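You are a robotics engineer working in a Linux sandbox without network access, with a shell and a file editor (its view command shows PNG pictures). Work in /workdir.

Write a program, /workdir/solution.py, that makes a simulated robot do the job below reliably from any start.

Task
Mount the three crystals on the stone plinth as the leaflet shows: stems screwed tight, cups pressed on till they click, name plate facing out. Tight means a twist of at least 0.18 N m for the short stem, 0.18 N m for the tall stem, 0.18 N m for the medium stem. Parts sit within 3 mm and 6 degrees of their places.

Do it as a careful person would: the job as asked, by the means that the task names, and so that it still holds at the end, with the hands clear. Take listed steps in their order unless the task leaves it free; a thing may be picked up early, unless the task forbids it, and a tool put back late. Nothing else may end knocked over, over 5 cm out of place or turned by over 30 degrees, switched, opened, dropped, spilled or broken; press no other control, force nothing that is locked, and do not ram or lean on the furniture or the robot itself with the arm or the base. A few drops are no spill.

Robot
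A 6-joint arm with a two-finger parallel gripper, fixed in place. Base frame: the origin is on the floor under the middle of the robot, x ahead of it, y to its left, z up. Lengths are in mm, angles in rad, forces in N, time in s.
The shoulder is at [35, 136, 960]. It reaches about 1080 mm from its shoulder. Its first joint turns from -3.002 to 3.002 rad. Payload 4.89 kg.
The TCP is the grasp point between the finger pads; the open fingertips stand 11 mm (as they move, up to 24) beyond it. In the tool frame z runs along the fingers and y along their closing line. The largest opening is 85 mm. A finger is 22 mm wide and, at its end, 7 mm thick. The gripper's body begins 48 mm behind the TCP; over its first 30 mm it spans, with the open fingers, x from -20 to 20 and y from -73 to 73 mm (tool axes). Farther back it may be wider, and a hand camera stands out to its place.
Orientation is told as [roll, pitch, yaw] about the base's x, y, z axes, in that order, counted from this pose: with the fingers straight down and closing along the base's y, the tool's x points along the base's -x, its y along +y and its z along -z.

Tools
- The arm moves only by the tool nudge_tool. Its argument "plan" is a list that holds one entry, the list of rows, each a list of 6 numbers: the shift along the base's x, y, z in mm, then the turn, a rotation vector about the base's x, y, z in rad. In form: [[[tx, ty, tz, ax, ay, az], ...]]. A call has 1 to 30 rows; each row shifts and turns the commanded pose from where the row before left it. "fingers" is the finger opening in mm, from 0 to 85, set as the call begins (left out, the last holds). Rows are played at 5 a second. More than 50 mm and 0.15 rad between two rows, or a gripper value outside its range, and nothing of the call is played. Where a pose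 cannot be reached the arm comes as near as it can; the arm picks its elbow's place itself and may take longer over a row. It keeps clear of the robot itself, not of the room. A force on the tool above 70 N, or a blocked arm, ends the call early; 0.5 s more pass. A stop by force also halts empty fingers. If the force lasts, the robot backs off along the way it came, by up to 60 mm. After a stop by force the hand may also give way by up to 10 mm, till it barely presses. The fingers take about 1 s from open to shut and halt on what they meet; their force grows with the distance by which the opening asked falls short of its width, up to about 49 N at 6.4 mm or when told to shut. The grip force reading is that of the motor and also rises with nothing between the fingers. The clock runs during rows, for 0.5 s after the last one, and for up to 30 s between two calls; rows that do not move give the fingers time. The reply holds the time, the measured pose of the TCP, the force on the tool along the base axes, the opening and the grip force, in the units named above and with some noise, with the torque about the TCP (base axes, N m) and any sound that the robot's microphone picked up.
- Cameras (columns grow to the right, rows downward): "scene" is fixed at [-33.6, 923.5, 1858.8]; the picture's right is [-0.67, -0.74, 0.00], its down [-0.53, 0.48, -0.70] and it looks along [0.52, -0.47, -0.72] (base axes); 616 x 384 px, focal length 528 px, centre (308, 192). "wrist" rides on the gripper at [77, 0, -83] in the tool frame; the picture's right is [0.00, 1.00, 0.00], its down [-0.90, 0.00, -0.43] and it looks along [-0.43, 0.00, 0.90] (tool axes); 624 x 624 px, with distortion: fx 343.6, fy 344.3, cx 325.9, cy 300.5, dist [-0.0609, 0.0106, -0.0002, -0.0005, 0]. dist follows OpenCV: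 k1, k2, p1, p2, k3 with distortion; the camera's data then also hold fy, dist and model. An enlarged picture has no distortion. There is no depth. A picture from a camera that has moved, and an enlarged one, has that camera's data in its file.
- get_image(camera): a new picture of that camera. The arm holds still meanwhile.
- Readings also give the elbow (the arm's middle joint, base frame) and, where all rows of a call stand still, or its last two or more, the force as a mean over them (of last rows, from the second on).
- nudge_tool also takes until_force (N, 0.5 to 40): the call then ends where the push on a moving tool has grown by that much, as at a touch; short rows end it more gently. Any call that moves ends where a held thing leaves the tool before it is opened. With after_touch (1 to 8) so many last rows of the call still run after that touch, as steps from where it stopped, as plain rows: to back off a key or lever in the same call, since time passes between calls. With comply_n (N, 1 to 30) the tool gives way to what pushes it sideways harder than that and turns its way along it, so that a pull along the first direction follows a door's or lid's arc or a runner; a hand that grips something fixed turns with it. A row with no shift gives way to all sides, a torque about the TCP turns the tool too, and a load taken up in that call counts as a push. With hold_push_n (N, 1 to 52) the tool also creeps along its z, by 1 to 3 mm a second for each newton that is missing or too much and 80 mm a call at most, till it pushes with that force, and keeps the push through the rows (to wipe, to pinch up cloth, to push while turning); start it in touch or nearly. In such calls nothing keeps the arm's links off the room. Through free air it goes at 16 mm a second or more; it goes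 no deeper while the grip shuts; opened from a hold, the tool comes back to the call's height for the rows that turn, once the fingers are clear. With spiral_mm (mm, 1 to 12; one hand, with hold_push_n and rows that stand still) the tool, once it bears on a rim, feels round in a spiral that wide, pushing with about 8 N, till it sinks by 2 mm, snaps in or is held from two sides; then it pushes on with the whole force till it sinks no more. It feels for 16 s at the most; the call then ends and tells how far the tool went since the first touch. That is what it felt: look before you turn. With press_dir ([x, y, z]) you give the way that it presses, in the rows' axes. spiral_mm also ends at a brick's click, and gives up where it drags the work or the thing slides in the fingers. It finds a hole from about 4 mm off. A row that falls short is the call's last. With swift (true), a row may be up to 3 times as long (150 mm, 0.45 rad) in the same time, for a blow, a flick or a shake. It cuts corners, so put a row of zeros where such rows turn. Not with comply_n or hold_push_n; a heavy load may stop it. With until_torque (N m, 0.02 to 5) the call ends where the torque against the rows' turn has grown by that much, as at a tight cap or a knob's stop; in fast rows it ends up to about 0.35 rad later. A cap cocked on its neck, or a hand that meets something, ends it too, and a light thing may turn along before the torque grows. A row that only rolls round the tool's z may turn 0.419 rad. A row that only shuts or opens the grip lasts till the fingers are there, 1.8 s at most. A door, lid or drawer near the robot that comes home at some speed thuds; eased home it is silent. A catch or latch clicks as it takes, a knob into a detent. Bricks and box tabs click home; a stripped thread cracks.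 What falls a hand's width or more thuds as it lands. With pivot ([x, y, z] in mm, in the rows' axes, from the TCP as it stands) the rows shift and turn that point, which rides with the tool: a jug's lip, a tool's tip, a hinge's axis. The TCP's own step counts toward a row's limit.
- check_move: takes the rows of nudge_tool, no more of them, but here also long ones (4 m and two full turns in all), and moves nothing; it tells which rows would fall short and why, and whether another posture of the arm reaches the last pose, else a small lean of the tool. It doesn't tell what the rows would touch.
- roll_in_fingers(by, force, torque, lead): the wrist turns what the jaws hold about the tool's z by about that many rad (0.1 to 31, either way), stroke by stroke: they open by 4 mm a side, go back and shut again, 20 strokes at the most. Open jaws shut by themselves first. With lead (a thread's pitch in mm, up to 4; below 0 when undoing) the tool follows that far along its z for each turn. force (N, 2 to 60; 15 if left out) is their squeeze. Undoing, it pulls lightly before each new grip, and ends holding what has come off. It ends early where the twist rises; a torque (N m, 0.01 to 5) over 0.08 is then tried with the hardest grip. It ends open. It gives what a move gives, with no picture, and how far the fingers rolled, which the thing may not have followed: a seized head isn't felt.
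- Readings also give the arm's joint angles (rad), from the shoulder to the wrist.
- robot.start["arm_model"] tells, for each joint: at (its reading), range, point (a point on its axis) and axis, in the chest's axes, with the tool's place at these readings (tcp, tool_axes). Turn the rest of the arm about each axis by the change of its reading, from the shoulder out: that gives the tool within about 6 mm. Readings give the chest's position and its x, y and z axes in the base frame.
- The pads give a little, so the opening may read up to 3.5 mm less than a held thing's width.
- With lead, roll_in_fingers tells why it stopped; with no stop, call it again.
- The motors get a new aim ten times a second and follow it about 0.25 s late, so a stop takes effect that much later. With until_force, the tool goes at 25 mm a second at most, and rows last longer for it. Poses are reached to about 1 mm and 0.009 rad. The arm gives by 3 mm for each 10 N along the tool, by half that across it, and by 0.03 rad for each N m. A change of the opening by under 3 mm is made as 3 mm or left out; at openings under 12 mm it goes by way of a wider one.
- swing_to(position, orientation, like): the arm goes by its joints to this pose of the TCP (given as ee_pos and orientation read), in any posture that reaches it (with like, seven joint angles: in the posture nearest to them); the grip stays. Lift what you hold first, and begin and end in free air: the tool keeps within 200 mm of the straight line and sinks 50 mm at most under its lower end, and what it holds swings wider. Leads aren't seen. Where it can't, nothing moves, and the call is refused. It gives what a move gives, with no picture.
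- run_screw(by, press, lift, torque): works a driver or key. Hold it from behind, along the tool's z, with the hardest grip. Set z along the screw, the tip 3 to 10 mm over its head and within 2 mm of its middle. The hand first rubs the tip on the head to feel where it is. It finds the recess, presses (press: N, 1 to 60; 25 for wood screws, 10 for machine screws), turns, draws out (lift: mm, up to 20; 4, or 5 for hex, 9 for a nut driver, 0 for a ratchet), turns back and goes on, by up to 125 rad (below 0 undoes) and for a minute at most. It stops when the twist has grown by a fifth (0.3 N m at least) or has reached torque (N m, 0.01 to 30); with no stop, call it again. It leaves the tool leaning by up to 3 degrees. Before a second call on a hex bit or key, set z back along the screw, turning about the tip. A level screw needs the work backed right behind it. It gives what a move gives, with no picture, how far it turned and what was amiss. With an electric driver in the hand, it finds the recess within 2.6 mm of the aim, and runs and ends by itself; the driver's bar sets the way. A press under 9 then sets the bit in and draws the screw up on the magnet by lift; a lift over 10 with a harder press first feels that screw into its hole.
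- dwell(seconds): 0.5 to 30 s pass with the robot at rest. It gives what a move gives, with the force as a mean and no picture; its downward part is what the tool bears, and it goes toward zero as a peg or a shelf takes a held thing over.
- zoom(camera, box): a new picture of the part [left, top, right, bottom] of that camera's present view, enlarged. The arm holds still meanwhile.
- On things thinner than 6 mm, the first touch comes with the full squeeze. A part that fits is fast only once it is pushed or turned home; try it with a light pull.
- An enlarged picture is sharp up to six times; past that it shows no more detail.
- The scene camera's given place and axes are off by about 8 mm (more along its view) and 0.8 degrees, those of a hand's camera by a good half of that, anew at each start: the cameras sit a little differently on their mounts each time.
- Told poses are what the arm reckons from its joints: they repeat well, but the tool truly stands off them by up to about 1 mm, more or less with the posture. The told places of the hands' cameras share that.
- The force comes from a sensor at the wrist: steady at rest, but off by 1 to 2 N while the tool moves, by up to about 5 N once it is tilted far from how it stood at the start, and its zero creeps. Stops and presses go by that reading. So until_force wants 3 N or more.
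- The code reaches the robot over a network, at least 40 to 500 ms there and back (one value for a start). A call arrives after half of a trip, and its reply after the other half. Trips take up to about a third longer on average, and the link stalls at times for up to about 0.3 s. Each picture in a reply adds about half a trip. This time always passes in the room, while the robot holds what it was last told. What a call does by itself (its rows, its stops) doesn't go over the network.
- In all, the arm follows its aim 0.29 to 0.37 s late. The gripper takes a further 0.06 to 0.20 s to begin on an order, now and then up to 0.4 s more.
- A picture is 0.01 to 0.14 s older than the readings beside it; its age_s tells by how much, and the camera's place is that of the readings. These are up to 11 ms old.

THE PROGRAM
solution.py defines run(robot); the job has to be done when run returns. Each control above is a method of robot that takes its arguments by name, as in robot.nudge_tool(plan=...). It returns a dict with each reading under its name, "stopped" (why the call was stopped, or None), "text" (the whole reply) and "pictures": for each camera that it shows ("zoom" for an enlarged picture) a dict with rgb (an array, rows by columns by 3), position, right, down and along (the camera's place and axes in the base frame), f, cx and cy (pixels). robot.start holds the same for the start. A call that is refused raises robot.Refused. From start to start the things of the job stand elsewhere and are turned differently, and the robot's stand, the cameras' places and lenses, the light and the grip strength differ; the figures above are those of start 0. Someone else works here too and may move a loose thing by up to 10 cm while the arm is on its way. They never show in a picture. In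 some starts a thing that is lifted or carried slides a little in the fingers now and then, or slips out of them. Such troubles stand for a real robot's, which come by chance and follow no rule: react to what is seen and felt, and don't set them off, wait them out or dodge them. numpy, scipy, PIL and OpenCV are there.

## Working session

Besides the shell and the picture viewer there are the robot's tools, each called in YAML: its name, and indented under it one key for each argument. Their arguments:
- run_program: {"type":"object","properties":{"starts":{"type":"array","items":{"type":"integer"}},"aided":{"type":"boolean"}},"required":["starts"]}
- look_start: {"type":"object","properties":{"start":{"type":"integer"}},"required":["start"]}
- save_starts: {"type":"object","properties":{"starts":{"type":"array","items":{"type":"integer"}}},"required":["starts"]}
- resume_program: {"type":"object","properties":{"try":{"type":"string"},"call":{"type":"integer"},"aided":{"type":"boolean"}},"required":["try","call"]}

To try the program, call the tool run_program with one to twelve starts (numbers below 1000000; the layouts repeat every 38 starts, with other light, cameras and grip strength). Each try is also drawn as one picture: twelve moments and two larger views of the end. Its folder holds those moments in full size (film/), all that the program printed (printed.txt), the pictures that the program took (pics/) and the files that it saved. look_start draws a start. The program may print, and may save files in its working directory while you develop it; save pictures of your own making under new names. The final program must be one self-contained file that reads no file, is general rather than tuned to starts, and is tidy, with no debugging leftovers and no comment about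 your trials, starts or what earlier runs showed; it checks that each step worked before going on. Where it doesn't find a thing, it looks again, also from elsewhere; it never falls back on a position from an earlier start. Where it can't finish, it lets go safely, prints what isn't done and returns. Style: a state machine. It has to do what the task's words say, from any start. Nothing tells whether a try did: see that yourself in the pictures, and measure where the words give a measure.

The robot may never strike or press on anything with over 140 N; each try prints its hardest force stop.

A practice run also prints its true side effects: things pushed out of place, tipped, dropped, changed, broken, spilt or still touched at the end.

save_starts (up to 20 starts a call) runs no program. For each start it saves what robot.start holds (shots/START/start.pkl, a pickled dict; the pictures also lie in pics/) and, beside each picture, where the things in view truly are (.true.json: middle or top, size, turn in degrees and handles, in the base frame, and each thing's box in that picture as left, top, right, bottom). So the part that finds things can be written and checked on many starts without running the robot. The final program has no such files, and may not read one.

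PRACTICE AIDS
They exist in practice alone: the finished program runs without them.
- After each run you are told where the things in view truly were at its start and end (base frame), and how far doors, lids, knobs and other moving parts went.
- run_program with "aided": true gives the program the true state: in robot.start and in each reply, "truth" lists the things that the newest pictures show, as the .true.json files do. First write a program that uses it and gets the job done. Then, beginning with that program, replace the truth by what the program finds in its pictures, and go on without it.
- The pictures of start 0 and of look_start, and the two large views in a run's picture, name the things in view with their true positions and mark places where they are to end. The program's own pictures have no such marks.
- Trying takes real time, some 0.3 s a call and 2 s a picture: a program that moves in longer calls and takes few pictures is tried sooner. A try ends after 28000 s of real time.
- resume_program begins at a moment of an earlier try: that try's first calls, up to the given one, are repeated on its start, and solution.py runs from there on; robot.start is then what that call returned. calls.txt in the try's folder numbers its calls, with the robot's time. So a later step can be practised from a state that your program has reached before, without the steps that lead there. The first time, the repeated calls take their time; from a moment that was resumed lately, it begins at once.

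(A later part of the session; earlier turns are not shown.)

```bash
cd /workdir && ls src dev | head -100 && wc -l src/* && grep -n "name_plate\|NAME_PLATE\|berths\|slotted\|at_seat" src/* | head -100
```

```text
dev:
base.py
bench_dbg.py
c1.py
c2.py
chain.py
e1.py
e2.py
e3.py
e3lib.py
e4.py
e5.py
e6.py
ed.py
first.py
h_bench.py
h_drag.py
h_drop.py
h_first.py
h_leaf39.py
h_look.py
h_plate.py
h_rand.py
h_stop.py
jcal.py
layouts.pkl
layouts.py
leaf.py
leaf2.py
lint.py
logger.py
m3.py
meas.py
meas2.py
np_cases.pkl
np_collect.py
np_lib.py
o1.py
o10.py
o11.py
o2.py
o3.py
o4.py
o5.py
o6.py
o7.py
o8.py
o9.py
off.py
p1.py
p2.py
recal.py
spread.py
src_032
src_039
src_041
src_046
state.py

src:
a_geometry.py
b_shapes.py
c_vision.py
d_scene.py
e_arm.py
f_survey.py
g_planner.py
h_fitter.py
i_job.py
   171 src/a_geometry.py
   345 src/b_shapes.py
   331 src/c_vision.py
   237 src/d_scene.py
   204 src/e_arm.py
   488 src/f_survey.py
   461 src/g_planner.py
   316 src/h_fitter.py
   284 src/i_job.py
  2837 total
src/d_scene.py:161:    def slotted(self):
src/d_scene.py:167:    def at_seat(self, name):
src/f_survey.py:58:def read_name_plate(score, pose, views):
src/f_survey.py:221:        self.read_berths(scene.due, views)
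src/f_survey.py:223:        self.read_berths("name plate", views)
src/f_survey.py:245:                score, _ = read_name_plate(score, pose, chosen)
src/f_survey.py:278:    def berths(self, name, views):
src/f_survey.py:290:    def read_berths(self, name, views):
src/f_survey.py:293:            score, pose = max(self.berths(name, views), key=lambda entry: entry[0], default=(0, None))
src/f_survey.py:323:                    found.append(read_name_plate(*entry, chosen) if name == "name plate" else entry)
src/f_survey.py:369:                found += kept.get(name, []) if leaning else self.berths(name, views)
src/f_survey.py:447:            return read_name_plate(*entry, views) if name == "name plate" else entry
src/g_planner.py:75:def name_plate_grips():
src/g_planner.py:94:    return [(grip, spins(0, 180)) for grip in (step_plate_grips() if name == "step plate" else name_plate_grips())]
src/i_job.py:99:            return self.scene.slotted() and ((aside < 2.8 and angle < 0.07) or name in self.fastened)
src/i_job.py:105:            return self.scene.slotted()
src/i_job.py:136:        if self.scene.at_seat(name) and self.setbacks < 4:
```

```bash
cd /workdir && cat src/f_survey.py
```

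```text
# ---------------------------------------------------------------- finding things

SURE, POSSIBLE = 0.43, 0.28  # likenesses at which a thing counts as found, and as worth a closer look
RIM = 20.0  # the bench's wooden rim, which looks much like brass, is searched apart


def level_attitudes(height=0.0, period=2 * np.pi, step=0.07):
    return [level_pose(height * Z, yaw) for yaw in np.arange(0, period, step)]


def is_upright(pose):
    return bool(pose.axis[2] > 0.999)


def resting_attitudes(shape, heights, leaning):
    """The ways a round thing can lie with its lowest point at one of these heights, if asked also propped up."""
    if isinstance(shape, Ball):
        return [Pose(height * Z) for height in heights]
    corners = np.array([(side * (r + x), 0, z + end * half) for x, _, z, r, _, half, _ in shape.solids
                        for side in (-1, 1) for end in (-1, 1)])
    hull = cv2.convexHull(np.float32(corners[:, ::2]))[:, 0].astype(float)
    centre = shape.patch.mean(0) * Z
    tilts = list(np.linspace(0, np.pi, 13)) if leaning else []
    for a, b in zip(hull, np.roll(hull, -1, axis=0)):
        along, length = unit(b - a), np.linalg.norm(b - a)
        if a[0] + b[0] > -0.1 and length > 11 and -4 < (centre[::2] - a) @ along < length + 4 and not leaning:
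            tilts.append(np.arctan2(along[1], along[0]))
    attitudes = []
    for tilt in (tilt for tilt in tilts if abs(tilt) < 2.4 or shape.height < 40):  # only a cup stands on its head
        tipped = turn(tilt * Y)
        count = int(np.pi * max(shape.height, 2 * shape.radius) * abs(np.sin(tilt)) / 6.5)
        yaws = np.arange(count) * 2 * np.pi / count if count else np.arange(0, shape.symmetry or 0.1, 0.35)
        for yaw, height in itertools.product(yaws, heights):
            foot = -(tipped @ centre) * [1, 1, 0] + (height - np.min(corners @ tipped[2])) * Z
            attitudes.append(level_pose((0, 0, 0), yaw) @ Pose(foot, tipped))
    return attitudes


def ends_in(holder, offsets=(0,), leans=(0,)):
    """The poses of the name plate standing on one end in its holder, at these offsets along the slot."""
    return [holder @ facing @ Pose(R=turn(lean * X)) @ Pose((x - 15 * side, 0, 45), turn(side * np.pi / 2 * Y))
            for x, lean, facing, side in itertools.product(offsets, leans, (Pose(), HALF_TURN), (-1, 1))]


def lettering(pose, views, heights):
    """From 0 (blank) to 1: how plainly letters show at these heights on the name plate's front; 0.5 if out of sight."""
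    points = pose.at([(x, -1.5, z) for z in heights for x in np.arange(-32, 32, 0.5)])
    found = []
    for view in views:
        seen = view.sees(points)
        if seen.mean() > 0.6 and -unit(pose.local(view.camera.p))[1] > max(0.25, 0.65 * view.grain(pose.p)):
            light = np.log(sample(view.rgb, view.project(points)).mean(1) + 12).reshape(len(heights), -1)
            ripple = ndimage.uniform_filter1d(light, 3) - ndimage.uniform_filter1d(light, 17)
            found.append(np.median(np.abs(ripple.ravel()[seen])))
    return ramp(np.mean(found), 0.05, 0.12) if found else 0.5


def read_name_plate(score, pose, views):
    """Turns a fit of the name plate so that its title line is at the top, and marks it down if its front is blank."""
    flips = pose, pose.turned(turn(np.pi * pose.R[:, 1]), pose.at(SHAPES["name plate"].middle))
    titles = [max(lettering(flip, views, (z, z + 1.5, z + 3)) for z in (21, 24)) for flip in flips]
    return score * min(1.0, 0.4 + 1.2 * max(titles)), flips[int(titles[1] > titles[0] + 0.2)]


class Surveyor:
    """Looks for things with the hand camera and keeps the scene up to date."""

    def __init__(self, arm, scene):
        self.arm, self.scene = arm, scene
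        self.wide = []
        self.first_views = []  # of the plinth, kept until the bench has been flown over
        self.doubted = collections.defaultdict(list)  # places where a thing was believed to be, and was not had
        self.hunches = collections.defaultdict(list)  # places where a missing thing was looked for from close by

    def doubt(self, name):
        self.doubted[name].append(self.scene.poses.pop(name).at(SHAPES[name].middle))

    def weighed(self, name, score, pose):
        """Marks a likeness down toward the merely possible for each time that its place has led nowhere."""
        times = sum(np.linalg.norm(pose.at(SHAPES[name].middle) - point) < 20 for point in self.doubted[name])
        return min(score, POSSIBLE + (score - POSSIBLE) * 0.5 ** times)

    def hunch(self, name):
        """The next place to look for a missing part from close by: at something unnamed, or else round the plinth."""
        scene, plinth, tried = self.scene, self.scene.poses["plinth"], self.hunches[name]
        steps = np.arange(-450, 451, 150)
        for points in (scene.bench.frame.at(scene.clutter[:, :3] * [1, 1, 0]), grid(plinth, steps, steps).reshape(-1, 3)):
            for away, point in sorted(zip(np.linalg.norm(points - plinth.p, axis=1), points), key=lambda entry: entry[0]):
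                if away < 600 and scene.bench.inset(point) > 0 and all(np.linalg.norm(point - old) > 140 for old in tried):
                    tried.append(point)
                    return point
        return None

    def spots(self, views, shape, near, radius, step, height, least=0.5):
        """Places on the bench near a point above which one of the thing's colours is seen at that height."""
        bench = self.scene.bench
        x, y, _ = bench.frame.local(near)
        steps = np.arange(-radius, radius, step)
        points = grid(bench.frame, x + steps, y + steps)
        keep = (bench.inset(points) > -10) & (np.linalg.norm((points - near)[..., :2], axis=2) < radius)
        kinds = {shape.colour_from(shape.middle + side) for side in (Y, -Y)}
        tone = sum(mosaic(views, points + height * Z, kind)[0] for kind in kinds)
        return points[keep & (tone > least)]

    def find_flat(self, name, views, near, radius, grain, attitudes, least=0.5):
        """The best (likeness, pose) pairs for a level thing."""
        shape = SHAPES[name]
        spots = self.spots(views, shape, near, radius, 2 * grain, attitudes[0].at(shape.patch.mean(0))[2], least)
        found = []
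        for pose in sweep(shape, views, spots, attitudes, grain, 8, 3):
            chosen = best_views(views, pose.at(shape.patch), 5)
            pose = fit(shape, pose, chosen, LEVEL, grain * np.array([1.5, 1.0, 0.6, 0.3, 0.15]))
            found.append((likeness(shape, pose, chosen, grain / 3, min(2.5, len(views) / 3), strict=True), pose))
        return sorted(found, key=lambda entry: -entry[0]) or [(0.0, Pose())]

    def overview(self, swing):
        """From high up, finds the bench and roughly the plinth and the leaflet."""
        arm = self.arm
        fixed = arm.robot.start["pictures"]["scene"]
        watched = fixed["position"] + fixed["along"] * (BENCH_HEIGHT - fixed["position"][2]) / fixed["along"][2]
        ahead = yaw_of(watched) + swing
        self.wide = []
        for lean, pitch in ((0.5, -0.25), (0.0, -0.25), (-0.5, -0.25), (-0.35, 0.1), (0.35, 0.1)):
            R = turn(ahead * Z) @ turn(lean * X) @ turn(pitch * Y) @ FINGERS_DOWN
            arm.travel(Pose(520 * heading(ahead) + (BENCH_HEIGHT + 640) * Z - R @ CAMERA.p, R), 85)
            self.wide.append(arm.picture([0, 0, *arm.lens["rgb"].shape[1::-1]]))
        self.read_overview(750 * heading(ahead))

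    def read_overview(self, near):
        scene = self.scene
        scene.bench = Bench.seen_in(self.wide, self.arm.optics, near)
        score, plinth = self.find_flat("plinth", self.wide[1:2], near, 500, 4.0, level_attitudes(), 0.3)[0]
        if score < 0.3:
            raise Trouble("the plinth is not in view")
        scene.poses["plinth"] = plinth
        facing = [level_pose((0, 0, 0), yaw_of(-scene.bench.frame.R[:, 1]) + a) for a in np.arange(-0.6, 0.6, 0.04)]
        for name, radius in (("leaflet", 550), ("other leaflet", 1200)):
            for score, pose in self.find_flat(name, self.wide, near, radius, 6.0, facing, 0.1):
                if score > 0.25 and (name == "leaflet" or np.linalg.norm(pose.p - plinth.p) > 650):
                    scene.poses[name] = pose
                    break

    def measure_plinth(self):
        """Looks at the plinth from all round, which also tells how the camera sits on the hand."""
        arm, scene = self.arm, self.scene
        top = scene.poses["plinth"].at(PLINTH_TOP * Z)
        views = []
        for pitch, lean, spin in ((-0.1, -0.4, 0), (0.1, 0.1, -1.4), (-0.3, 0, -2.6), (-0.55, 0, 0),
                                  (-0.1, 0.4, 0.4), (0.0, -0.1, 1.6), (-0.3, 0.1, 2.6)):
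            options = (arm.viewpoint(top, (pitch - more, lean, spin), distance)
                       for more in (0, 0.15, 0.3, 0.45) for distance in (300, 350, 400, 450, 500))
            pose = next((pose for pose in options if pose), None)
            if pose:
                arm.travel(pose)
                views.append(arm.close_up(top, 155))
        self.read_plinth(views)

    def read_plinth(self, views):
        scene = self.scene
        plinth = calibrate(self.arm.optics, scene.poses["plinth"], views + self.wide,
                           (6, 5, 4, 3, 2, 1.5, 1, 0.7, 0.5, 0.5, 0.4))
        if len(views) < 4 or likeness(SHAPES["plinth"], plinth, views) < 0.5:
            raise Trouble("the plinth could not be measured")
        scene.poses["plinth"], self.first_views = plinth, views
        for name in scene.poses.keys() - {"plinth"}:
            rough = scene.poses[name].shifted((plinth.p - scene.poses[name].p) * Z)
            scene.poses[name] = fit(LEAFLET, rough, self.wide, LEVEL, (8, 6, 4, 3, 2, 1.5))
            for view in self.wide:
                view.hide(scene.poses[name].at(LEAFLET.edges[:, :3]), 9)
        scene.bench = Bench.seen_in(self.wide, self.arm.optics, scene.bench.frame.p)
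        scene.bench.frame.p[2] = plinth.p[2]

    def fly_over(self, twist):
        """Overlapping pictures of the bench on both sides of the plinth."""
        arm, bench = self.arm, self.scene.bench
        middle = bench.frame.local(self.scene.poses["plinth"].p)[1]
        ys = np.linspace(max(middle - 350, bench.low[1] + 200), min(middle + 370, bench.high[1] - 200), 5)
        views = []
        for x, y in [(bench.low[0] + 140, y) for y in ys] + [(bench.low[0] + 340, y) for y in ys[::-1]]:
            point = bench.frame.at((x, y, 0))
            spin = wrapped(yaw_of(bench.frame.R[:, 0]) - yaw_of(point)) + 0.15 + twist / 2
            options = (arm.viewpoint(point, (pitch, lean, spin), distance) for lean in (0, -0.2, 0.2)
                       for pitch in (0.05, -0.1, -0.25, -0.4, -0.55) for distance in (440, 490, 540))
            pose = next((pose for pose in options if pose), None)
            if pose:
                arm.travel(pose, 85)
                views += [arm.picture([0, 0, 350, 350]), arm.picture([274, 0, 624, 350])]
        return views

    def search(self, near, twist):
        """Looks over the bench, and closely round a point if one is given; finds all that is not where it was."""
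        scene = self.scene
        views = []
        if near is not None:
            with contextlib.suppress(Trouble):
                views += self.look_round(np.append(near[:2], scene.bench.level + 20), 170, 360, twist)
        self.read_bench(views + self.fly_over(twist))

    def recalibrate(self, views):
        """Lets pictures from all over the bench have their say in how the camera sits on the hand."""
        scene, optics, shape = self.scene, self.arm.optics, SHAPES["plinth"]
        old, offset, near = scene.poses["plinth"], optics.offset, self.first_views
        far = [view for view in views if view.sees(old.at(shape.patch)).mean() > 0.4]
        before = likeness(shape, old, near + far)
        plinth = calibrate(optics, old, near + far, (1.5, 1.2, 1, 1, 0.7, 0.7, 0.5, 0.5, 0.4, 0.4))
        if likeness(shape, plinth, near + far) > before and likeness(shape, plinth, far) > 0.5:
            scene.poses["plinth"], scene.bench.frame.p[2] = plinth, plinth.p[2]
        else:
            optics.offset = offset
        self.first_views = []

    def read_bench(self, views):
        scene = self.scene
        if self.first_views:
            self.recalibrate(views)
        self.follow_plinth(views)
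        for name in scene.poses.keys() & {*FIXTURES, *SEATS} - set(scene.mounted):
            if self.judge(name, scene.poses[name], views) < SURE:
                del scene.poses[name]
        scene.clutter = scene.clutter[:0]
        self.read_berths(scene.due, views)
        self.read_fixtures(views)
        self.read_berths("name plate", views)
        self.read_parts([name for name in SEATS if name not in scene.poses], views, scene.poses["plinth"].p, 620)
        self.read_clutter(views + self.wide)

    @contextlib.contextmanager
    def screened(self, name, views):
        """For a while, leaves out of the views what other known things hide of this one."""
        screens = self.scene.screens(name, self.arm.held)
        for view in views:
            view.screens = screens
        yield
        for view in views:
            view.screens = None

    def judge(self, name, pose, views):
        """The likeness of a thing at, or within a hair of, a pose."""
        shape = SHAPES[name]
        chosen = best_views(views, pose.at(shape.patch), 6)
        with self.screened(name, chosen):
            pose = fit(shape, pose, chosen, UPRIGHT, (1.2, 0.8, 0.5))
            score = likeness(shape, pose, chosen, strict=True)
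            if name == "name plate":
                score, _ = read_name_plate(score, pose, chosen)
        print("JUDGE", name, round(score, 2))  # DEV
        return self.weighed(name, score, pose)

    def follow_plinth(self, views):
        """Finds the plinth again if it has been moved."""
        old = self.scene.poses["plinth"]
        still = self.judge("plinth", old, views)
        if still < 0.6:
            score, pose = max(((self.judge("plinth", pose, views), pose) for _, pose in self.find_flat(
                "plinth", views, old.p, 200, 3.0, [Pose(R=turn(a * Z) @ old.R) for a in np.arange(-1.2, 1.2, 0.05)], -1)),
                key=lambda entry: entry[0])
            if score > max(still + 0.05, POSSIBLE):
                self.scene.move_plinth(pose)

    def read_fixtures(self, views):
        """Finds the two boards and the step plate on its rest."""
        poses = self.scene.poses
        for name, least, attitudes in (
                ("crystal board", 0.3, level_attitudes()), ("peg board", 0.3, level_attitudes(0, np.pi)),
                ("step plate", 0.58, level_attitudes(REST_TOP, np.pi)), ("plate rest", 0.3, level_attitudes(0, np.pi))):
            found = [] if name in poses else self.find_flat(name, views, poses["plinth"].p, 520, 3.0, attitudes)
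            print("FLAT", name, [round(score, 2) for score, _ in found])  # DEV
            found = [(score, pose) for score, pose in found if score > least and self.scene.overlap(name, pose) < 0.1]
            if name == "crystal board":
                found = [(likeness(SHAPES[name], pose, views, strict=True)
                          * (0.2 + likeness(SHAPES["name plate"], pose @ HOLDER, views, 1.0, strict=True)), pose)
                         for _, board in found for pose in (board, board @ HALF_TURN)]
            if found:
                poses[name] = max(found, key=lambda entry: entry[0])[1]
                if name == "step plate":
                    poses.setdefault("plate rest", poses[name].shifted(-REST_TOP * Z))

    def berths(self, name, views):
        """(likeness, pose) pairs for a part at its seat, if it is due, and for the name plate in its holder."""
        scene = self.scene
        places = scene.seats(name)[:1] if name == scene.due else []
        if name == "name plate":
            places += [scene.poses["crystal board"] @ HOLDER] if "crystal board" in scene.poses else []
            poses = [place @ facing @ Pose(R=turn(lean * X))
                     for place in places for facing in (Pose(), HALF_TURN) for lean in (0.0, -0.1, 0.1)]
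        else:
            poses = [place.shifted(up * Z) for place in places for up in (0.0, 2.5, 5.0)]
        return [(self.judge(name, pose, views), pose) for pose in poses]

    def read_berths(self, name, views):
        """Notes a missing part that is plainly seen at one of those places."""
        if name and name not in self.scene.poses:
            score, pose = max(self.berths(name, views), key=lambda entry: entry[0], default=(0, None))
            if score > SURE + 0.1 * (name == self.scene.due):
                self.scene.poses[name] = pose

    def stray_plates(self, name, views, near, radius):
        """(likeness, pose) pairs for a plate that is off its usual place, perhaps aslant on something."""
        shape, scene, rough, found = SHAPES[name], self.scene, [], []
        rests = [Pose()] if name == "step plate" else [LYING, LYING @ HALF_TURN]
        slopes = [(0, 0), (0.1, 0), (0.25, 0), (0, 0.4)] + [(0, 1.0), (0, np.pi / 2)] * (name == "name plate")
        for level in (0, BOARD_TOP, REST_TOP, PLINTH_TOP + 3, STUD_TOP):
            spots = self.spots(views, shape, near, radius, 6.0, level + 5)
            spots = spots[(scene.ground(spots, 25) >= min(level, BOARD_TOP if level <= REST_TOP else PLINTH_TOP))
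                          & (scene.ground(spots, -15) <= level) & (scene.bench.inset(spots) > RIM)]
            for rest, (pitch, roll) in itertools.product(rests, slopes):
                aslant, propped = Pose(R=turn(pitch * Y + roll * X)) @ rest, 0 < pitch + roll < np.pi / 2
                lift = level - aslant.at(skin_balls(shape)[:, :3])[:, 2].min()
                period = 2 * np.pi if pitch or roll else np.pi
                attitudes = [attitude @ aslant for attitude in level_attitudes(lift, period, 8 / shape.size)]
                fitting = spots if propped else spots[scene.ground(spots, 10) <= level]
                rough += sweep(shape, views, fitting, attitudes, 3.0, 3 if propped else 6, 5,
                               lambda at: scene.overlap(name, at) < 0.3)
        if name == "name plate" and "crystal board" in scene.poses:
            rough += ends_in(scene.poses["crystal board"] @ HOLDER, range(-30, 31, 10), (-0.2, -0.1, 0, 0.1, 0.2))[::2]
        for pose in rough:
            chosen = best_views(views, pose.at(shape.patch), 6)
            pose = fit(shape, pose, chosen, FREE, (4, 3, 2, 1.5, 1))
            if likeness(shape, pose, chosen, 1.0, 2.5, strict=True) > 0.2:
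                with self.screened(name, chosen):
                    pose = fit(shape, pose, chosen, FREE, (2, 1.5, 1, 0.6, 0.4))
                    entry = likeness(shape, pose, chosen, least=2.5, strict=True), pose
                    found.append(read_name_plate(*entry, chosen) if name == "name plate" else entry)
        return [(score, pose) for score, pose in found
                if scene.could_rest(name, pose) and scene.bench.inset(pose.at(shape.middle)) > RIM]

    def round_parts(self, name, views, near, radius, leaning):
        """(likeness, pose) pairs for a round part."""
        shape, scene = SHAPES[name], self.scene
        spots = self.spots(views, shape, near, radius, 3.0, min(20.0, shape.height / 2), 0.4)
        raised, outer = scene.ground(spots, 25), scene.bench.inset(spots) < RIM
        rough = []
        for level, at_rim in set(zip(raised, outer)):
            attitudes = resting_attitudes(shape, np.unique([0, min(level, BOARD_TOP), level]), leaning)
            for upright, group in itertools.groupby(sorted(attitudes, key=is_upright), is_upright):
                rough += sweep(shape, views, spots[(raised == level) & (outer == at_rim)], list(group), 1.5,
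                               4 if upright or level > BOARD_TOP else 9, allowed=lambda at: scene.overlap(name, at) < 0.3)
        found = []
        for pose in rough:
            chosen = best_views(views, pose.at(shape.patch[::6]), 6)
            for spreads in ((2.5, 1.8, 1.2, 0.8), (1.2, 0.8, 0.6, 0.5, 0.4)):
                pose = fit(shape, pose, chosen, FREE, spreads)
                score = likeness(shape, pose, chosen, least=2.5, strict=True)
                if score < 0.18 or not scene.could_rest(name, pose):
                    break
            else:
                found.append((score, pose))
        return found

    def candidates(self, name, views, near, radius, leaning):
        """(likeness, pose) pairs for a loose part, the best first."""
        if name in WAISTS:
            found = self.round_parts(name, views, near, radius, leaning)
        else:
            found = [] if leaning else self.stray_plates(name, views, near, radius)
        found = sorted(((self.weighed(name, *entry), entry[1]) for entry in found), key=lambda entry: -entry[0])
        return [(score, pose) for k, (score, pose) in enumerate(found)
                if all(np.linalg.norm(pose.p - other.p) > 5 for _, other in found[:k])]

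    def read_parts(self, names, views, near, radius):
        """Finds loose parts so that no two share a place. Doubtful ones are sought again in every attitude."""
        poses, scores = self.scene.poses, dict.fromkeys(names, 0.0)
        for leaning in (False, True):
            doubtful = [name for name in names if scores[name] < SURE]
            kept = {name: [(scores[name], poses.pop(name))] for name in doubtful if name in poses}
            choices = [{}]
            for name in doubtful:
                found = self.candidates(name, views, near, radius, leaning)[:6]
                found += kept.get(name, []) if leaning else self.berths(name, views)
                choices += [{**chosen, name: (score, pose)} for chosen in choices for score, pose in found
                            if all(shared(name, pose, other, there) < 0.12 for other, (_, there) in chosen.items())]
                choices = sorted(choices, key=lambda chosen: -sum(score ** 3 for score, _ in chosen.values()))[:200]
            for name, (scores[name], pose) in choices[0].items():
                if scores[name] > POSSIBLE:
                    poses[name] = pose
        print("PARTS", {k[:4]: round(v, 2) for k, v in scores.items()})  # DEV

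    def read_clutter(self, views):
        """Marks what else stands on the bench: columns behind which no view shows the bare top."""
        scene, bench = self.scene, self.scene.bench
        points = grid(bench.frame, *(np.arange(a + 45, b - 45, 8.0) for a, b in zip(bench.low, bench.high)))
        filled, heights = np.ones(points.shape[:2], bool), np.zeros(points.shape[:2])
        for height in range(4, 125, 12):
            bare, seen = mosaic(views, points + height * Z, "bench")
            filled &= (bare < 0.2) & (seen >= 2)
            heights[filled] = height + 14
        heights = ndimage.maximum_filter(heights * ndimage.binary_opening(heights > 0, np.ones((2, 2))), 2)[1::2, 1::2]
        cells = bench.frame.local(points[1::2, 1::2][heights > 0]) - 4
        scene.clutter = np.reshape([box(12, 12, 0, h, x, y) for (x, y, _), h in zip(cells, heights[heights > 0])], (-1, 7))
        for name, pose in scene.poses.items():
            scene.place(name, pose)

    def look_round(self, point, radius, distance, twist=0.0, face=Z):
        """Pictures of what is within radius of a point, from three sides and if possible not edge-on to a face."""
        arm = self.arm
        spin = float(np.clip(arm.wrist()[2], -1.0, 1.0))
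        options = []
        for pitch, lean in itertools.product((0.2, -0.05, -0.3, -0.55, -0.8), (-0.5, -0.25, 0, 0.25, 0.5)):
            poses = (arm.viewpoint(point, (pitch + twist / 8, lean, spin + twist), distance + more) for more in (0, 60, 120))
            pose = next((pose for pose in poses if pose), None)
            if pose:
                eye = pose.at(CAMERA.p)
                ray = unit(eye - point)
                options.append((pose, ray, min(ray[2], 0.85) - np.linalg.norm(eye - point) / 1000
                                + self.scene.sight(point, eye) / 30 + 2 * min(abs(ray @ face), 0.35)))
        if len(options) < 3:
            raise Trouble("there is no place to look from")

        def worth(triple):
            return sum(merit for _, _, merit in triple) + 2.5 * min(
                min(0.75, np.linalg.norm(a[1] - b[1])) for a, b in itertools.combinations(triple, 2))

        views = []
        for pose, _, _ in sorted(max(itertools.combinations(options, 3), key=worth),
                                 key=lambda option: np.linalg.norm(option[0].p - arm.aim.p)):
            arm.travel(pose, 85)
            views.append(arm.look_past(point, radius))
        return views

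    @staticmethod
    def refine(shape, pose, views):
        """The best fit near a pose, with its likeness. What stands nearly plumb is taken to stand plumb."""
        flat = isinstance(shape, Flat)
        starts = [pose] + [pose.shifted(by * pose.axis) for by in ((5,) if flat or is_upright(pose) else (-10, -5, 5, 10))]
        if isinstance(shape, NamePlate):
            foot = pose.at(shape.middle) - np.abs(pose.R[2]) @ shape.solids[0, 3:6] * Z
            starts += [pose.turned(turn(lean * np.cross(Z, pose.R[:, 1])), foot) for lean in (-0.2, -0.1, 0.1, 0.2)]
        if not flat and shape.symmetry:
            starts += [pose @ level_pose((0, 0, 0), k * shape.symmetry / 4) for k in (1, 2, 3)]
        fits = [fit(shape, start, views, FREE, (3, 2.5, 1.8, 1.2, 0.8, 0.5, 0.3)) for start in starts]
        best = max(fits, key=lambda other: likeness(shape, other, views, 0.4))
        starts = [pose] + [best.shifted(by) for by in 1.7 * np.vstack([np.eye(3), -np.eye(3)])]
        fits = [fit(shape, start, views, FREE, (0.8, 0.5, 0.3, 0.3)) for start in starts]
        best = max(fits + [best], key=lambda other: likeness(shape, other, views, 0.4))
        if flat and angle_between(best.axis, Z) < 0.2:
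            level = best.turned(turn_onto(best.axis, Z), best.at(2 * shape.solids[0, :3]))
            level = fit(shape, level, views, UPRIGHT, (0.8, 0.5, 0.3, 0.3))
            best = level if likeness(shape, level, views, 0.4) > 0.8 * likeness(shape, best, views, 0.4) else best
        if angle_between(best.axis, Z) < min(0.08, 3 / shape.size) or isinstance(shape, Ball):
            best = best.turned(turn_onto(best.axis, Z), best.at(shape.middle))
            best = fit(shape, best, views, UPRIGHT, (0.6, 0.4, 0.3))
        return likeness(shape, best, views), best

    def measure(self, name, pose, views):
        with self.screened(name, views):
            entry = self.refine(SHAPES[name], pose, views)
            return read_name_plate(*entry, views) if name == "name plate" else entry

    def rivals(self, name, pose, views):
        """Convincing (likeness, pose) pairs for a round part about there, which may lie quite another way."""
        found = [self.measure(name, other, views) for leaning in (False, True)
                 for _, other in self.candidates(name, views, pose.at(SHAPES[name].middle), 30, leaning)[:2]]
        print("RIVALS", [round(score, 2) for score, _ in found])  # DEV
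        return [(score - 0.02, other) for score, other in found if score > SURE + 0.1]

    def inspect(self, name, twist):
        """Measures a thing from close by, where it is believed to be."""
        shape, pose = SHAPES[name], self.scene.poses.get(name)
        if pose is None:
            raise Lost(f"the {name} is nowhere to be seen", self.hunch(name))
        face = pose.R[:, 1] if name == "name plate" else Z
        views = self.look_round(pose.at(shape.middle), shape.size + 25, max(230, 2.3 * shape.size), twist, face)
        score, seen = self.measure(name, pose, views)
        if name in WAISTS and (score < SURE or not is_upright(seen)):
            score, seen = max([(score, seen), *self.rivals(name, pose, views)], key=lambda entry: entry[0])
        print("INSPECT", name, round(score, 2), (seen.p - pose.p).round(1), dev_err(name, seen))  # DEV
        if score < SURE:
            raise Lost(f"the {name} is not where it was", pose.p)
        return seen

    def plinth_in_place(self):
        """Whether one picture from where the hand is shows the plinth where it is believed to be."""
        shape, pose = SHAPES["plinth"], self.scene.poses["plinth"]
        views = [self.arm.look_past(pose.at(shape.middle), 160)]
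        with self.screened("plinth", views):
            seen = fit(shape, pose, views, LEVEL)
            score = likeness(shape, seen, views, least=0.01)
        print("PLINTH", round(score, 2), round(apart(shape, pose, seen), 1), dev_err("plinth", pose))  # DEV
        return score > 0.3 and apart(shape, pose, seen) < 5.5

    def remeasure_plinth(self, twist):
        try:
            self.scene.move_plinth(self.inspect("plinth", twist))
        except Lost:
            self.follow_plinth(self.look_round(self.scene.poses["plinth"].p, 260, 450, twist))
            self.scene.move_plinth(self.inspect("plinth", twist))
```

```bash
cd /workdir && cat src/d_scene.py && cat dev/np_lib.py dev/np_collect.py dev/h_plate.py
```

```text
# ---------------------------------------------------------------- the bench and what is on it

def solid_distances(points, frames, solids):
    """Signed distance of each point to each solid; frames holds the axes of each solid."""
    q = np.abs((points - solids[:, None, :3]) @ frames).swapaxes(0, 1)
    is_round = solids[:, 6] > 0
    q[:, is_round, 0] = np.hypot(q[:, is_round, 0], q[:, is_round, 1])
    q[:, is_round, 1] = 0
    q -= solids[:, 3:6]
    return np.linalg.norm(np.maximum(q, 0), axis=2) + np.minimum(q.max(2), 0)


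def distances_to(name, pose, points):
    return solid_distances(pose.local(points), np.eye(3), SHAPES[name].solids).min(1)


def shared(name, pose, other, there):
    """The share of the smaller of two things that lies inside the other."""
    if np.linalg.norm(pose.at(SHAPES[name].middle) - there.at(SHAPES[other].middle)) > SHAPES[name].size + SHAPES[other].size:
        return 0.0
    return max(np.mean(distances_to(other, there, pose.at(SHAPES[name].patch)) < 0.5),
               np.mean(distances_to(name, pose, there.at(SHAPES[other].patch)) < 0.5))


def mosaic(views, points, kind):
    """Mean of a colour's map over the views at a grid of points, and how many views see each."""
    total, count = np.zeros((2, *points.shape[:-1]))
    for view in views:
        seen = view.sees(points)
        total += seen * view.colour(kind, points)
        count += seen
    return total / np.maximum(count, 1), count


def grid(frame, xs, ys):
    x, y = np.meshgrid(xs, ys, indexing="ij")
    return frame.at(np.stack([x, y, np.zeros(x.shape)], axis=2))


def upper_end(values):
    """Where values thin out most sharply, near their highest."""
    highest = np.percentile(values, 99.7)
    counts, borders = np.histogram(values, 34, (highest - 140, highest + 30))
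    return borders[1 + np.argmin(np.diff(ndimage.gaussian_filter1d(counts.astype(float), 1.5, mode="nearest")))]


class Bench:
    """The bench top: a frame whose x leads away from the robot, and its bounds in that frame."""

    def __init__(self, frame, low, high):
        self.frame, self.low, self.high = frame, np.array(low), np.array(high)

    @classmethod
    def seen_in(cls, views, optics, near):
        """Learns the tint of the grey top and finds its front and its ends."""
        steps = np.arange(-1300, 1300, 5.0)
        frame = level_pose((near[0], near[1], BENCH_HEIGHT), 0)
        points = grid(frame, steps, steps)
        inner = points[180:-180, 180:-180]
        tones = np.vstack([sample(view.tones(), view.project(inner))[view.sees(inner)] for view in views])
        counts, borders = np.histogram(tones[:, 1], 45, (-0.45, 0.45))
        common = borders[np.argmax(ndimage.gaussian_filter1d(counts, 1.5))] + 0.01
        optics.tint = np.median(tones[np.abs(tones[:, 1] - common) < 0.06, 1:], axis=0)
        bare, seen = mosaic(views, points, "bench")
        labels, _ = ndimage.label(ndimage.binary_opening(bare > 0.6, iterations=2))
        sizes = np.bincount(labels.ravel())[1:]
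        if not len(sizes) or sizes.max() < 6000:
            raise Trouble("the bench is not in view")
        top = labels == 1 + sizes.argmax()
        rim = points[top & ~ndimage.binary_erosion(top) & ndimage.binary_erosion(seen > 0, iterations=4)]

        def straightness(yaw):
            return sum(np.square(np.unique(np.floor(rim @ heading(yaw + side) / 8 + half), return_counts=True)[1]).sum()
                       for side in (0, np.pi / 2) for half in (0, 0.5))

        square = max(np.arange(0, np.pi / 2, 0.004), key=straightness)
        across = min(heading(square), heading(square + np.pi / 2), key=lambda way: np.std(points[top] @ way))
        frame = level_pose(frame.p, yaw_of(across * np.sign(across @ near)))
        x, y, _ = frame.local(points[top]).T
        front = -upper_end(-x) - 12
        return cls(frame, (front, -upper_end(-y) - 12), (min(upper_end(x) + 12, front + BENCH_DEPTH), upper_end(y) + 12))

    @property
    def level(self):
        return self.frame.p[2]

    def inset(self, points):
        """How far points lie inside the bench's sides."""
        q = self.frame.local(points)[..., :2]
        return np.minimum(q - self.low, self.high - q).min(-1)

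    def solids(self, leeway=0.0):
        """The top, and walls taken to stand behind it and at its ends, leeway away."""
        (x, y), (hx, hy) = (self.high + self.low) / 2, (self.high - self.low) / 2
        walls = [box(100, 3000, -700, 2000, x + hx + leeway + 100, y)]
        walls += [box(3000, 100, -700, 2000, x, y + side * (hy + leeway + 100)) for side in (-1, 1)]
        return np.array([box(hx + 10, hy, -100, 0, x, y), *walls])


class Obstacles:
    """Solids in the base frame, from groups (pose, solids)."""

    def __init__(self, groups):
        self.frames = np.concatenate([np.tile(pose.R, (len(solids), 1, 1)) for pose, solids in groups])
        self.solids = np.vstack([np.column_stack([pose.at(solids[:, :3]), solids[:, 3:]]) for pose, solids in groups])

    def distances(self, points, enough):
        middle = points.mean(0, keepdims=True)
        spread = np.linalg.norm(points - middle, axis=1).max()
        near = solid_distances(middle, self.frames, self.solids)[0] < spread + enough
        return solid_distances(points, self.frames[near], self.solids[near]).min(1, initial=enough)

    def gap(self, *bodies, enough=40.0):
        """The least gap to any of the bodies' balls."""
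        for balls in bodies:
            enough = min(enough, np.min(self.distances(balls[:, :3], enough + balls[:, 3].max()) - balls[:, 3]))
        return enough

    def hide(self, points, eye):
        """Which points cannot be seen from the eye."""
        rays = points[:, None] + unit(eye - points)[:, None] * np.linspace(2.0, 8.0, 10)[:, None] ** 2
        return (self.distances(rays.reshape(-1, 3), 0.0) < -0.5).reshape(len(points), -1).any(1)


class Scene:
    """Where things are believed to be, and how far a body stays from them."""

    def __init__(self):
        self.bench = None
        self.poses = {}
        self.mounted = []
        self.clutter = np.zeros((0, 7))

    @property
    def due(self):
        """The next part in the leaflet's order."""
        return next((name for name in SEATS if name not in self.mounted), None)

    @contextlib.contextmanager
    def supposing(self, poses):
        """Lets things stand elsewhere for a while, to plan ahead."""
        real = self.poses
        self.poses = real | poses
        try:
            yield
        finally:
            self.poses = real

    def seats(self, name):
        """The poses in which a part is rightly mounted."""
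        count = {"name plate": 1, "step plate": 2}.get(name, 24)
        return [self.poses["plinth"] @ level_pose(SEATS[name], 2 * np.pi * k / count) for k in range(count)]

    def misfit(self, name, pose):
        """How far a part there is from its seat: sideways, upward and in angle."""
        there = self.poses["plinth"].inverse() @ pose
        x, y, z = there.p - SEATS[name]
        yaw = {"name plate": yaw_of(there.R[:, 0]), "step plate": wrapped(yaw_of(there.R[:, 0]), np.pi)}.get(name, 0.0)
        return np.hypot(x, y), z, np.hypot(angle_between(there.axis, Z), yaw)

    def slotted(self):
        """Whether the name plate is down in the plinth's slot the right way round, though it may lean there."""
        there, middle = self.seats("name plate")[0].inverse() @ self.poses["name plate"], SHAPES["name plate"].middle
        x, y, z = there.at(middle) - middle
        return abs(x) < 4 and abs(y) < 3.5 and -5 < z < 3 and angle_between(there.R[:, 0], X) < 0.07 and there.axis[2] > 0.97

    def at_seat(self, name):
        """Whether a part is about at its seat, in whatever attitude."""
        middle = SHAPES[name].middle
        return np.linalg.norm(self.poses[name].at(middle) - self.seats(name)[0].at(middle)) < 8.5

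    def move_plinth(self, pose, riders=()):
        """Notes where the plinth is; what is mounted on it has gone along."""
        change = pose @ self.poses["plinth"].inverse()
        for name in {"plinth", *self.mounted, *riders}:
            self.place(name, change @ self.poses[name])

    def mark(self, point):
        """Notes that something unnamed reaches up to this point."""
        x, y, z = self.bench.frame.local(point)
        self.clutter = np.vstack([self.clutter, box(15, 15, 0, max(z, 5.0), x, y)])

    def place(self, name, pose):
        """Notes where a thing is; it is no longer part of the unnamed clutter."""
        self.poses[name] = pose
        if len(self.clutter):
            feet = self.bench.frame.at(self.clutter[:, :3] * [1, 1, 0])
            top = pose.at(skin_balls(SHAPES[name])[:, :3])[:, 2].max() - self.bench.level
            self.clutter = self.clutter[distances_to(name, pose, feet + 10 * Z)
                                        > np.where(2 * self.clutter[:, 2] > top + 45, 14, 34)]

    def sight(self, point, eye):
        """How freely the line of sight to a point passes the things round it, up to 15 mm."""
        along = point + np.arange(30, 200, 12.0)[:, None] * unit(eye - point)
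        return min([15.0] + [distances_to(name, pose, along).min() for name, pose in self.poses.items()
                             if 12 < np.linalg.norm(pose.at(SHAPES[name].middle) - point) < SHAPES[name].size + 150])

    def ground(self, points, rim=0.0):
        """How high above the bench the top lies that is under points, or within rim of them."""
        heights = np.zeros(np.shape(points)[:-1])
        for name in TOPS.keys() & self.poses.keys():
            over = np.all(np.abs(self.poses[name].local(points)[..., :2]) < SHAPES[name].solids[0, 3:5] + rim, axis=-1)
            heights = np.maximum(heights, over * TOPS[name])
        return heights

    def free_round(self, points, ignored, heights=(5, 22)):
        """How far the nearest thing is from each of some places, at these heights above the bench."""
        gaps = []
        for height in heights:
            there = points * [1, 1, 0] + (self.bench.level + height) * Z
            gaps += [distances_to(name, pose, there) for name, pose in self.poses.items() if name != ignored]
            gaps.append(solid_distances(self.bench.frame.local(there), np.eye(3), self.clutter).min(1, initial=999) - 15)
        return np.min(gaps, axis=0)

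    def overlap(self, name, pose):
        """The largest share of a thing, were it there, that would lie inside another."""
        return max((shared(name, pose, other, there) for other, there in self.poses.items() if other != name), default=0)

    def could_rest(self, name, pose):
        """Whether a thing there would be over the bench, borne by something and sunk into nothing."""
        gap = self.obstacles((name,)).gap(moved_balls(pose, skin_balls(SHAPES[name])))
        return -7 < gap < 3 and self.overlap(name, pose) < 0.12 and self.bench.inset(pose.at(SHAPES[name].middle)) > 0

    def obstacles(self, ignore=(), leeway=0.0):
        groups = [(pose, SHAPES[name].solids) for name, pose in self.poses.items() if name not in ignore]
        if self.bench:
            groups += [(self.bench.frame, self.bench.solids(leeway)), (self.bench.frame, self.clutter)]
        if "leaflet" not in self.poses:
            groups.append((Pose(), np.array([box(3000, 3000, 0, BENCH_HEIGHT + 280)])))
        return Obstacles(groups)

    def screens(self, *ignore):
        """The known things, which may hide one another from a camera."""
        return Obstacles([(self.bench.frame, self.clutter[:0])]
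                         + [(pose, SHAPES[name].solids) for name, pose in self.poses.items() if name not in ignore])


exec(open('/workdir/dev/off.py').read())
CASES=pickle.load(open('/workdir/dev/np_cases.pkl','rb')); _D={}
def case(i):
    run,a,ks=CASES[i]
    if run not in _D: _D.clear(); _D[run]=Data('/workdir/runs/'+run)
    D=_D[run]; J=Job(FakeRobot(D.start)); dev_restore(J,a); D.arm.optics=J.arm.optics; TRUTH.clear(); TRUTH.update(D.rec[ks[-1]]['truth'])
    return J,[D.view(k) for k in ks[-3:]]
exec(open('/workdir/dev/off.py').read())
out=[]
for d in sorted(glob.glob('/workdir/runs/*/pics.pkl')):
    run=d.split('/')[-2]
    if not glob.glob(f'/workdir/runs/{run}/pics/*zoom.png') or not os.path.exists(f'/workdir/runs/{run}/states.txt'): continue
    try: S=states(run); rec=pickle.load(open(d,'rb'))
    except Exception as e: continue
    if len(rec)!=len(glob.glob(f'/workdir/runs/{run}/pics/*zoom.png')): print('skip',run); continue
    off=S[0]['n'] if rec[0]['n']<S[0]['n']-100 else 0
    for a,b in zip(S,S[1:]):
        if a['state']=='locate' and b['name']=='name plate' and 'name plate' in a['poses'] and 'name plate' not in a['mounted']:
            ks=[k for k,r in enumerate(rec) if a['n']<r['n']+off<=b['n']]
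            if ks: out.append((run,a,ks))
pickle.dump(out,open('/workdir/dev/np_cases.pkl','wb')); print(len(out))
# dev: step plate and name plate only; many looks; a forced lean
_dec=Job.decide; _seen=[0]
def decide(s):
    sc=s.scene; n='name plate'
    if s.name==n and _seen[0]<2:
        _seen[0]+=1
        for tw in (0.6,-0.6): s.surveyor.inspect(n,tw)
        if _seen[0]==2:
            seat=sc.seats(n)[0]; way=seat.R[:,1]*(1 if int(seat.p[0])%2 else -1)
            sh=s.planner.with_room(n,(Shove(n,t,9*way,False) for t in tips_behind(Obstacles([(seat,SHAPES[n].solids)]),seat.p-40*way,way,[seat.p[2]+20])))
            s.fitter.shove(*sh); sc.place(n,seat); print('LEANED')
            for tw in (0.6,-0.6): s.surveyor.inspect(n,tw)
            raise Lost('dev',seat.p)
    r=_dec(s)
    if sc.mounted==['step plate']: sc.mounted+= [k for k in SEATS if 'plate' not in k]
    return r
Job.decide=decide; Job.review=Job.withdraw
```

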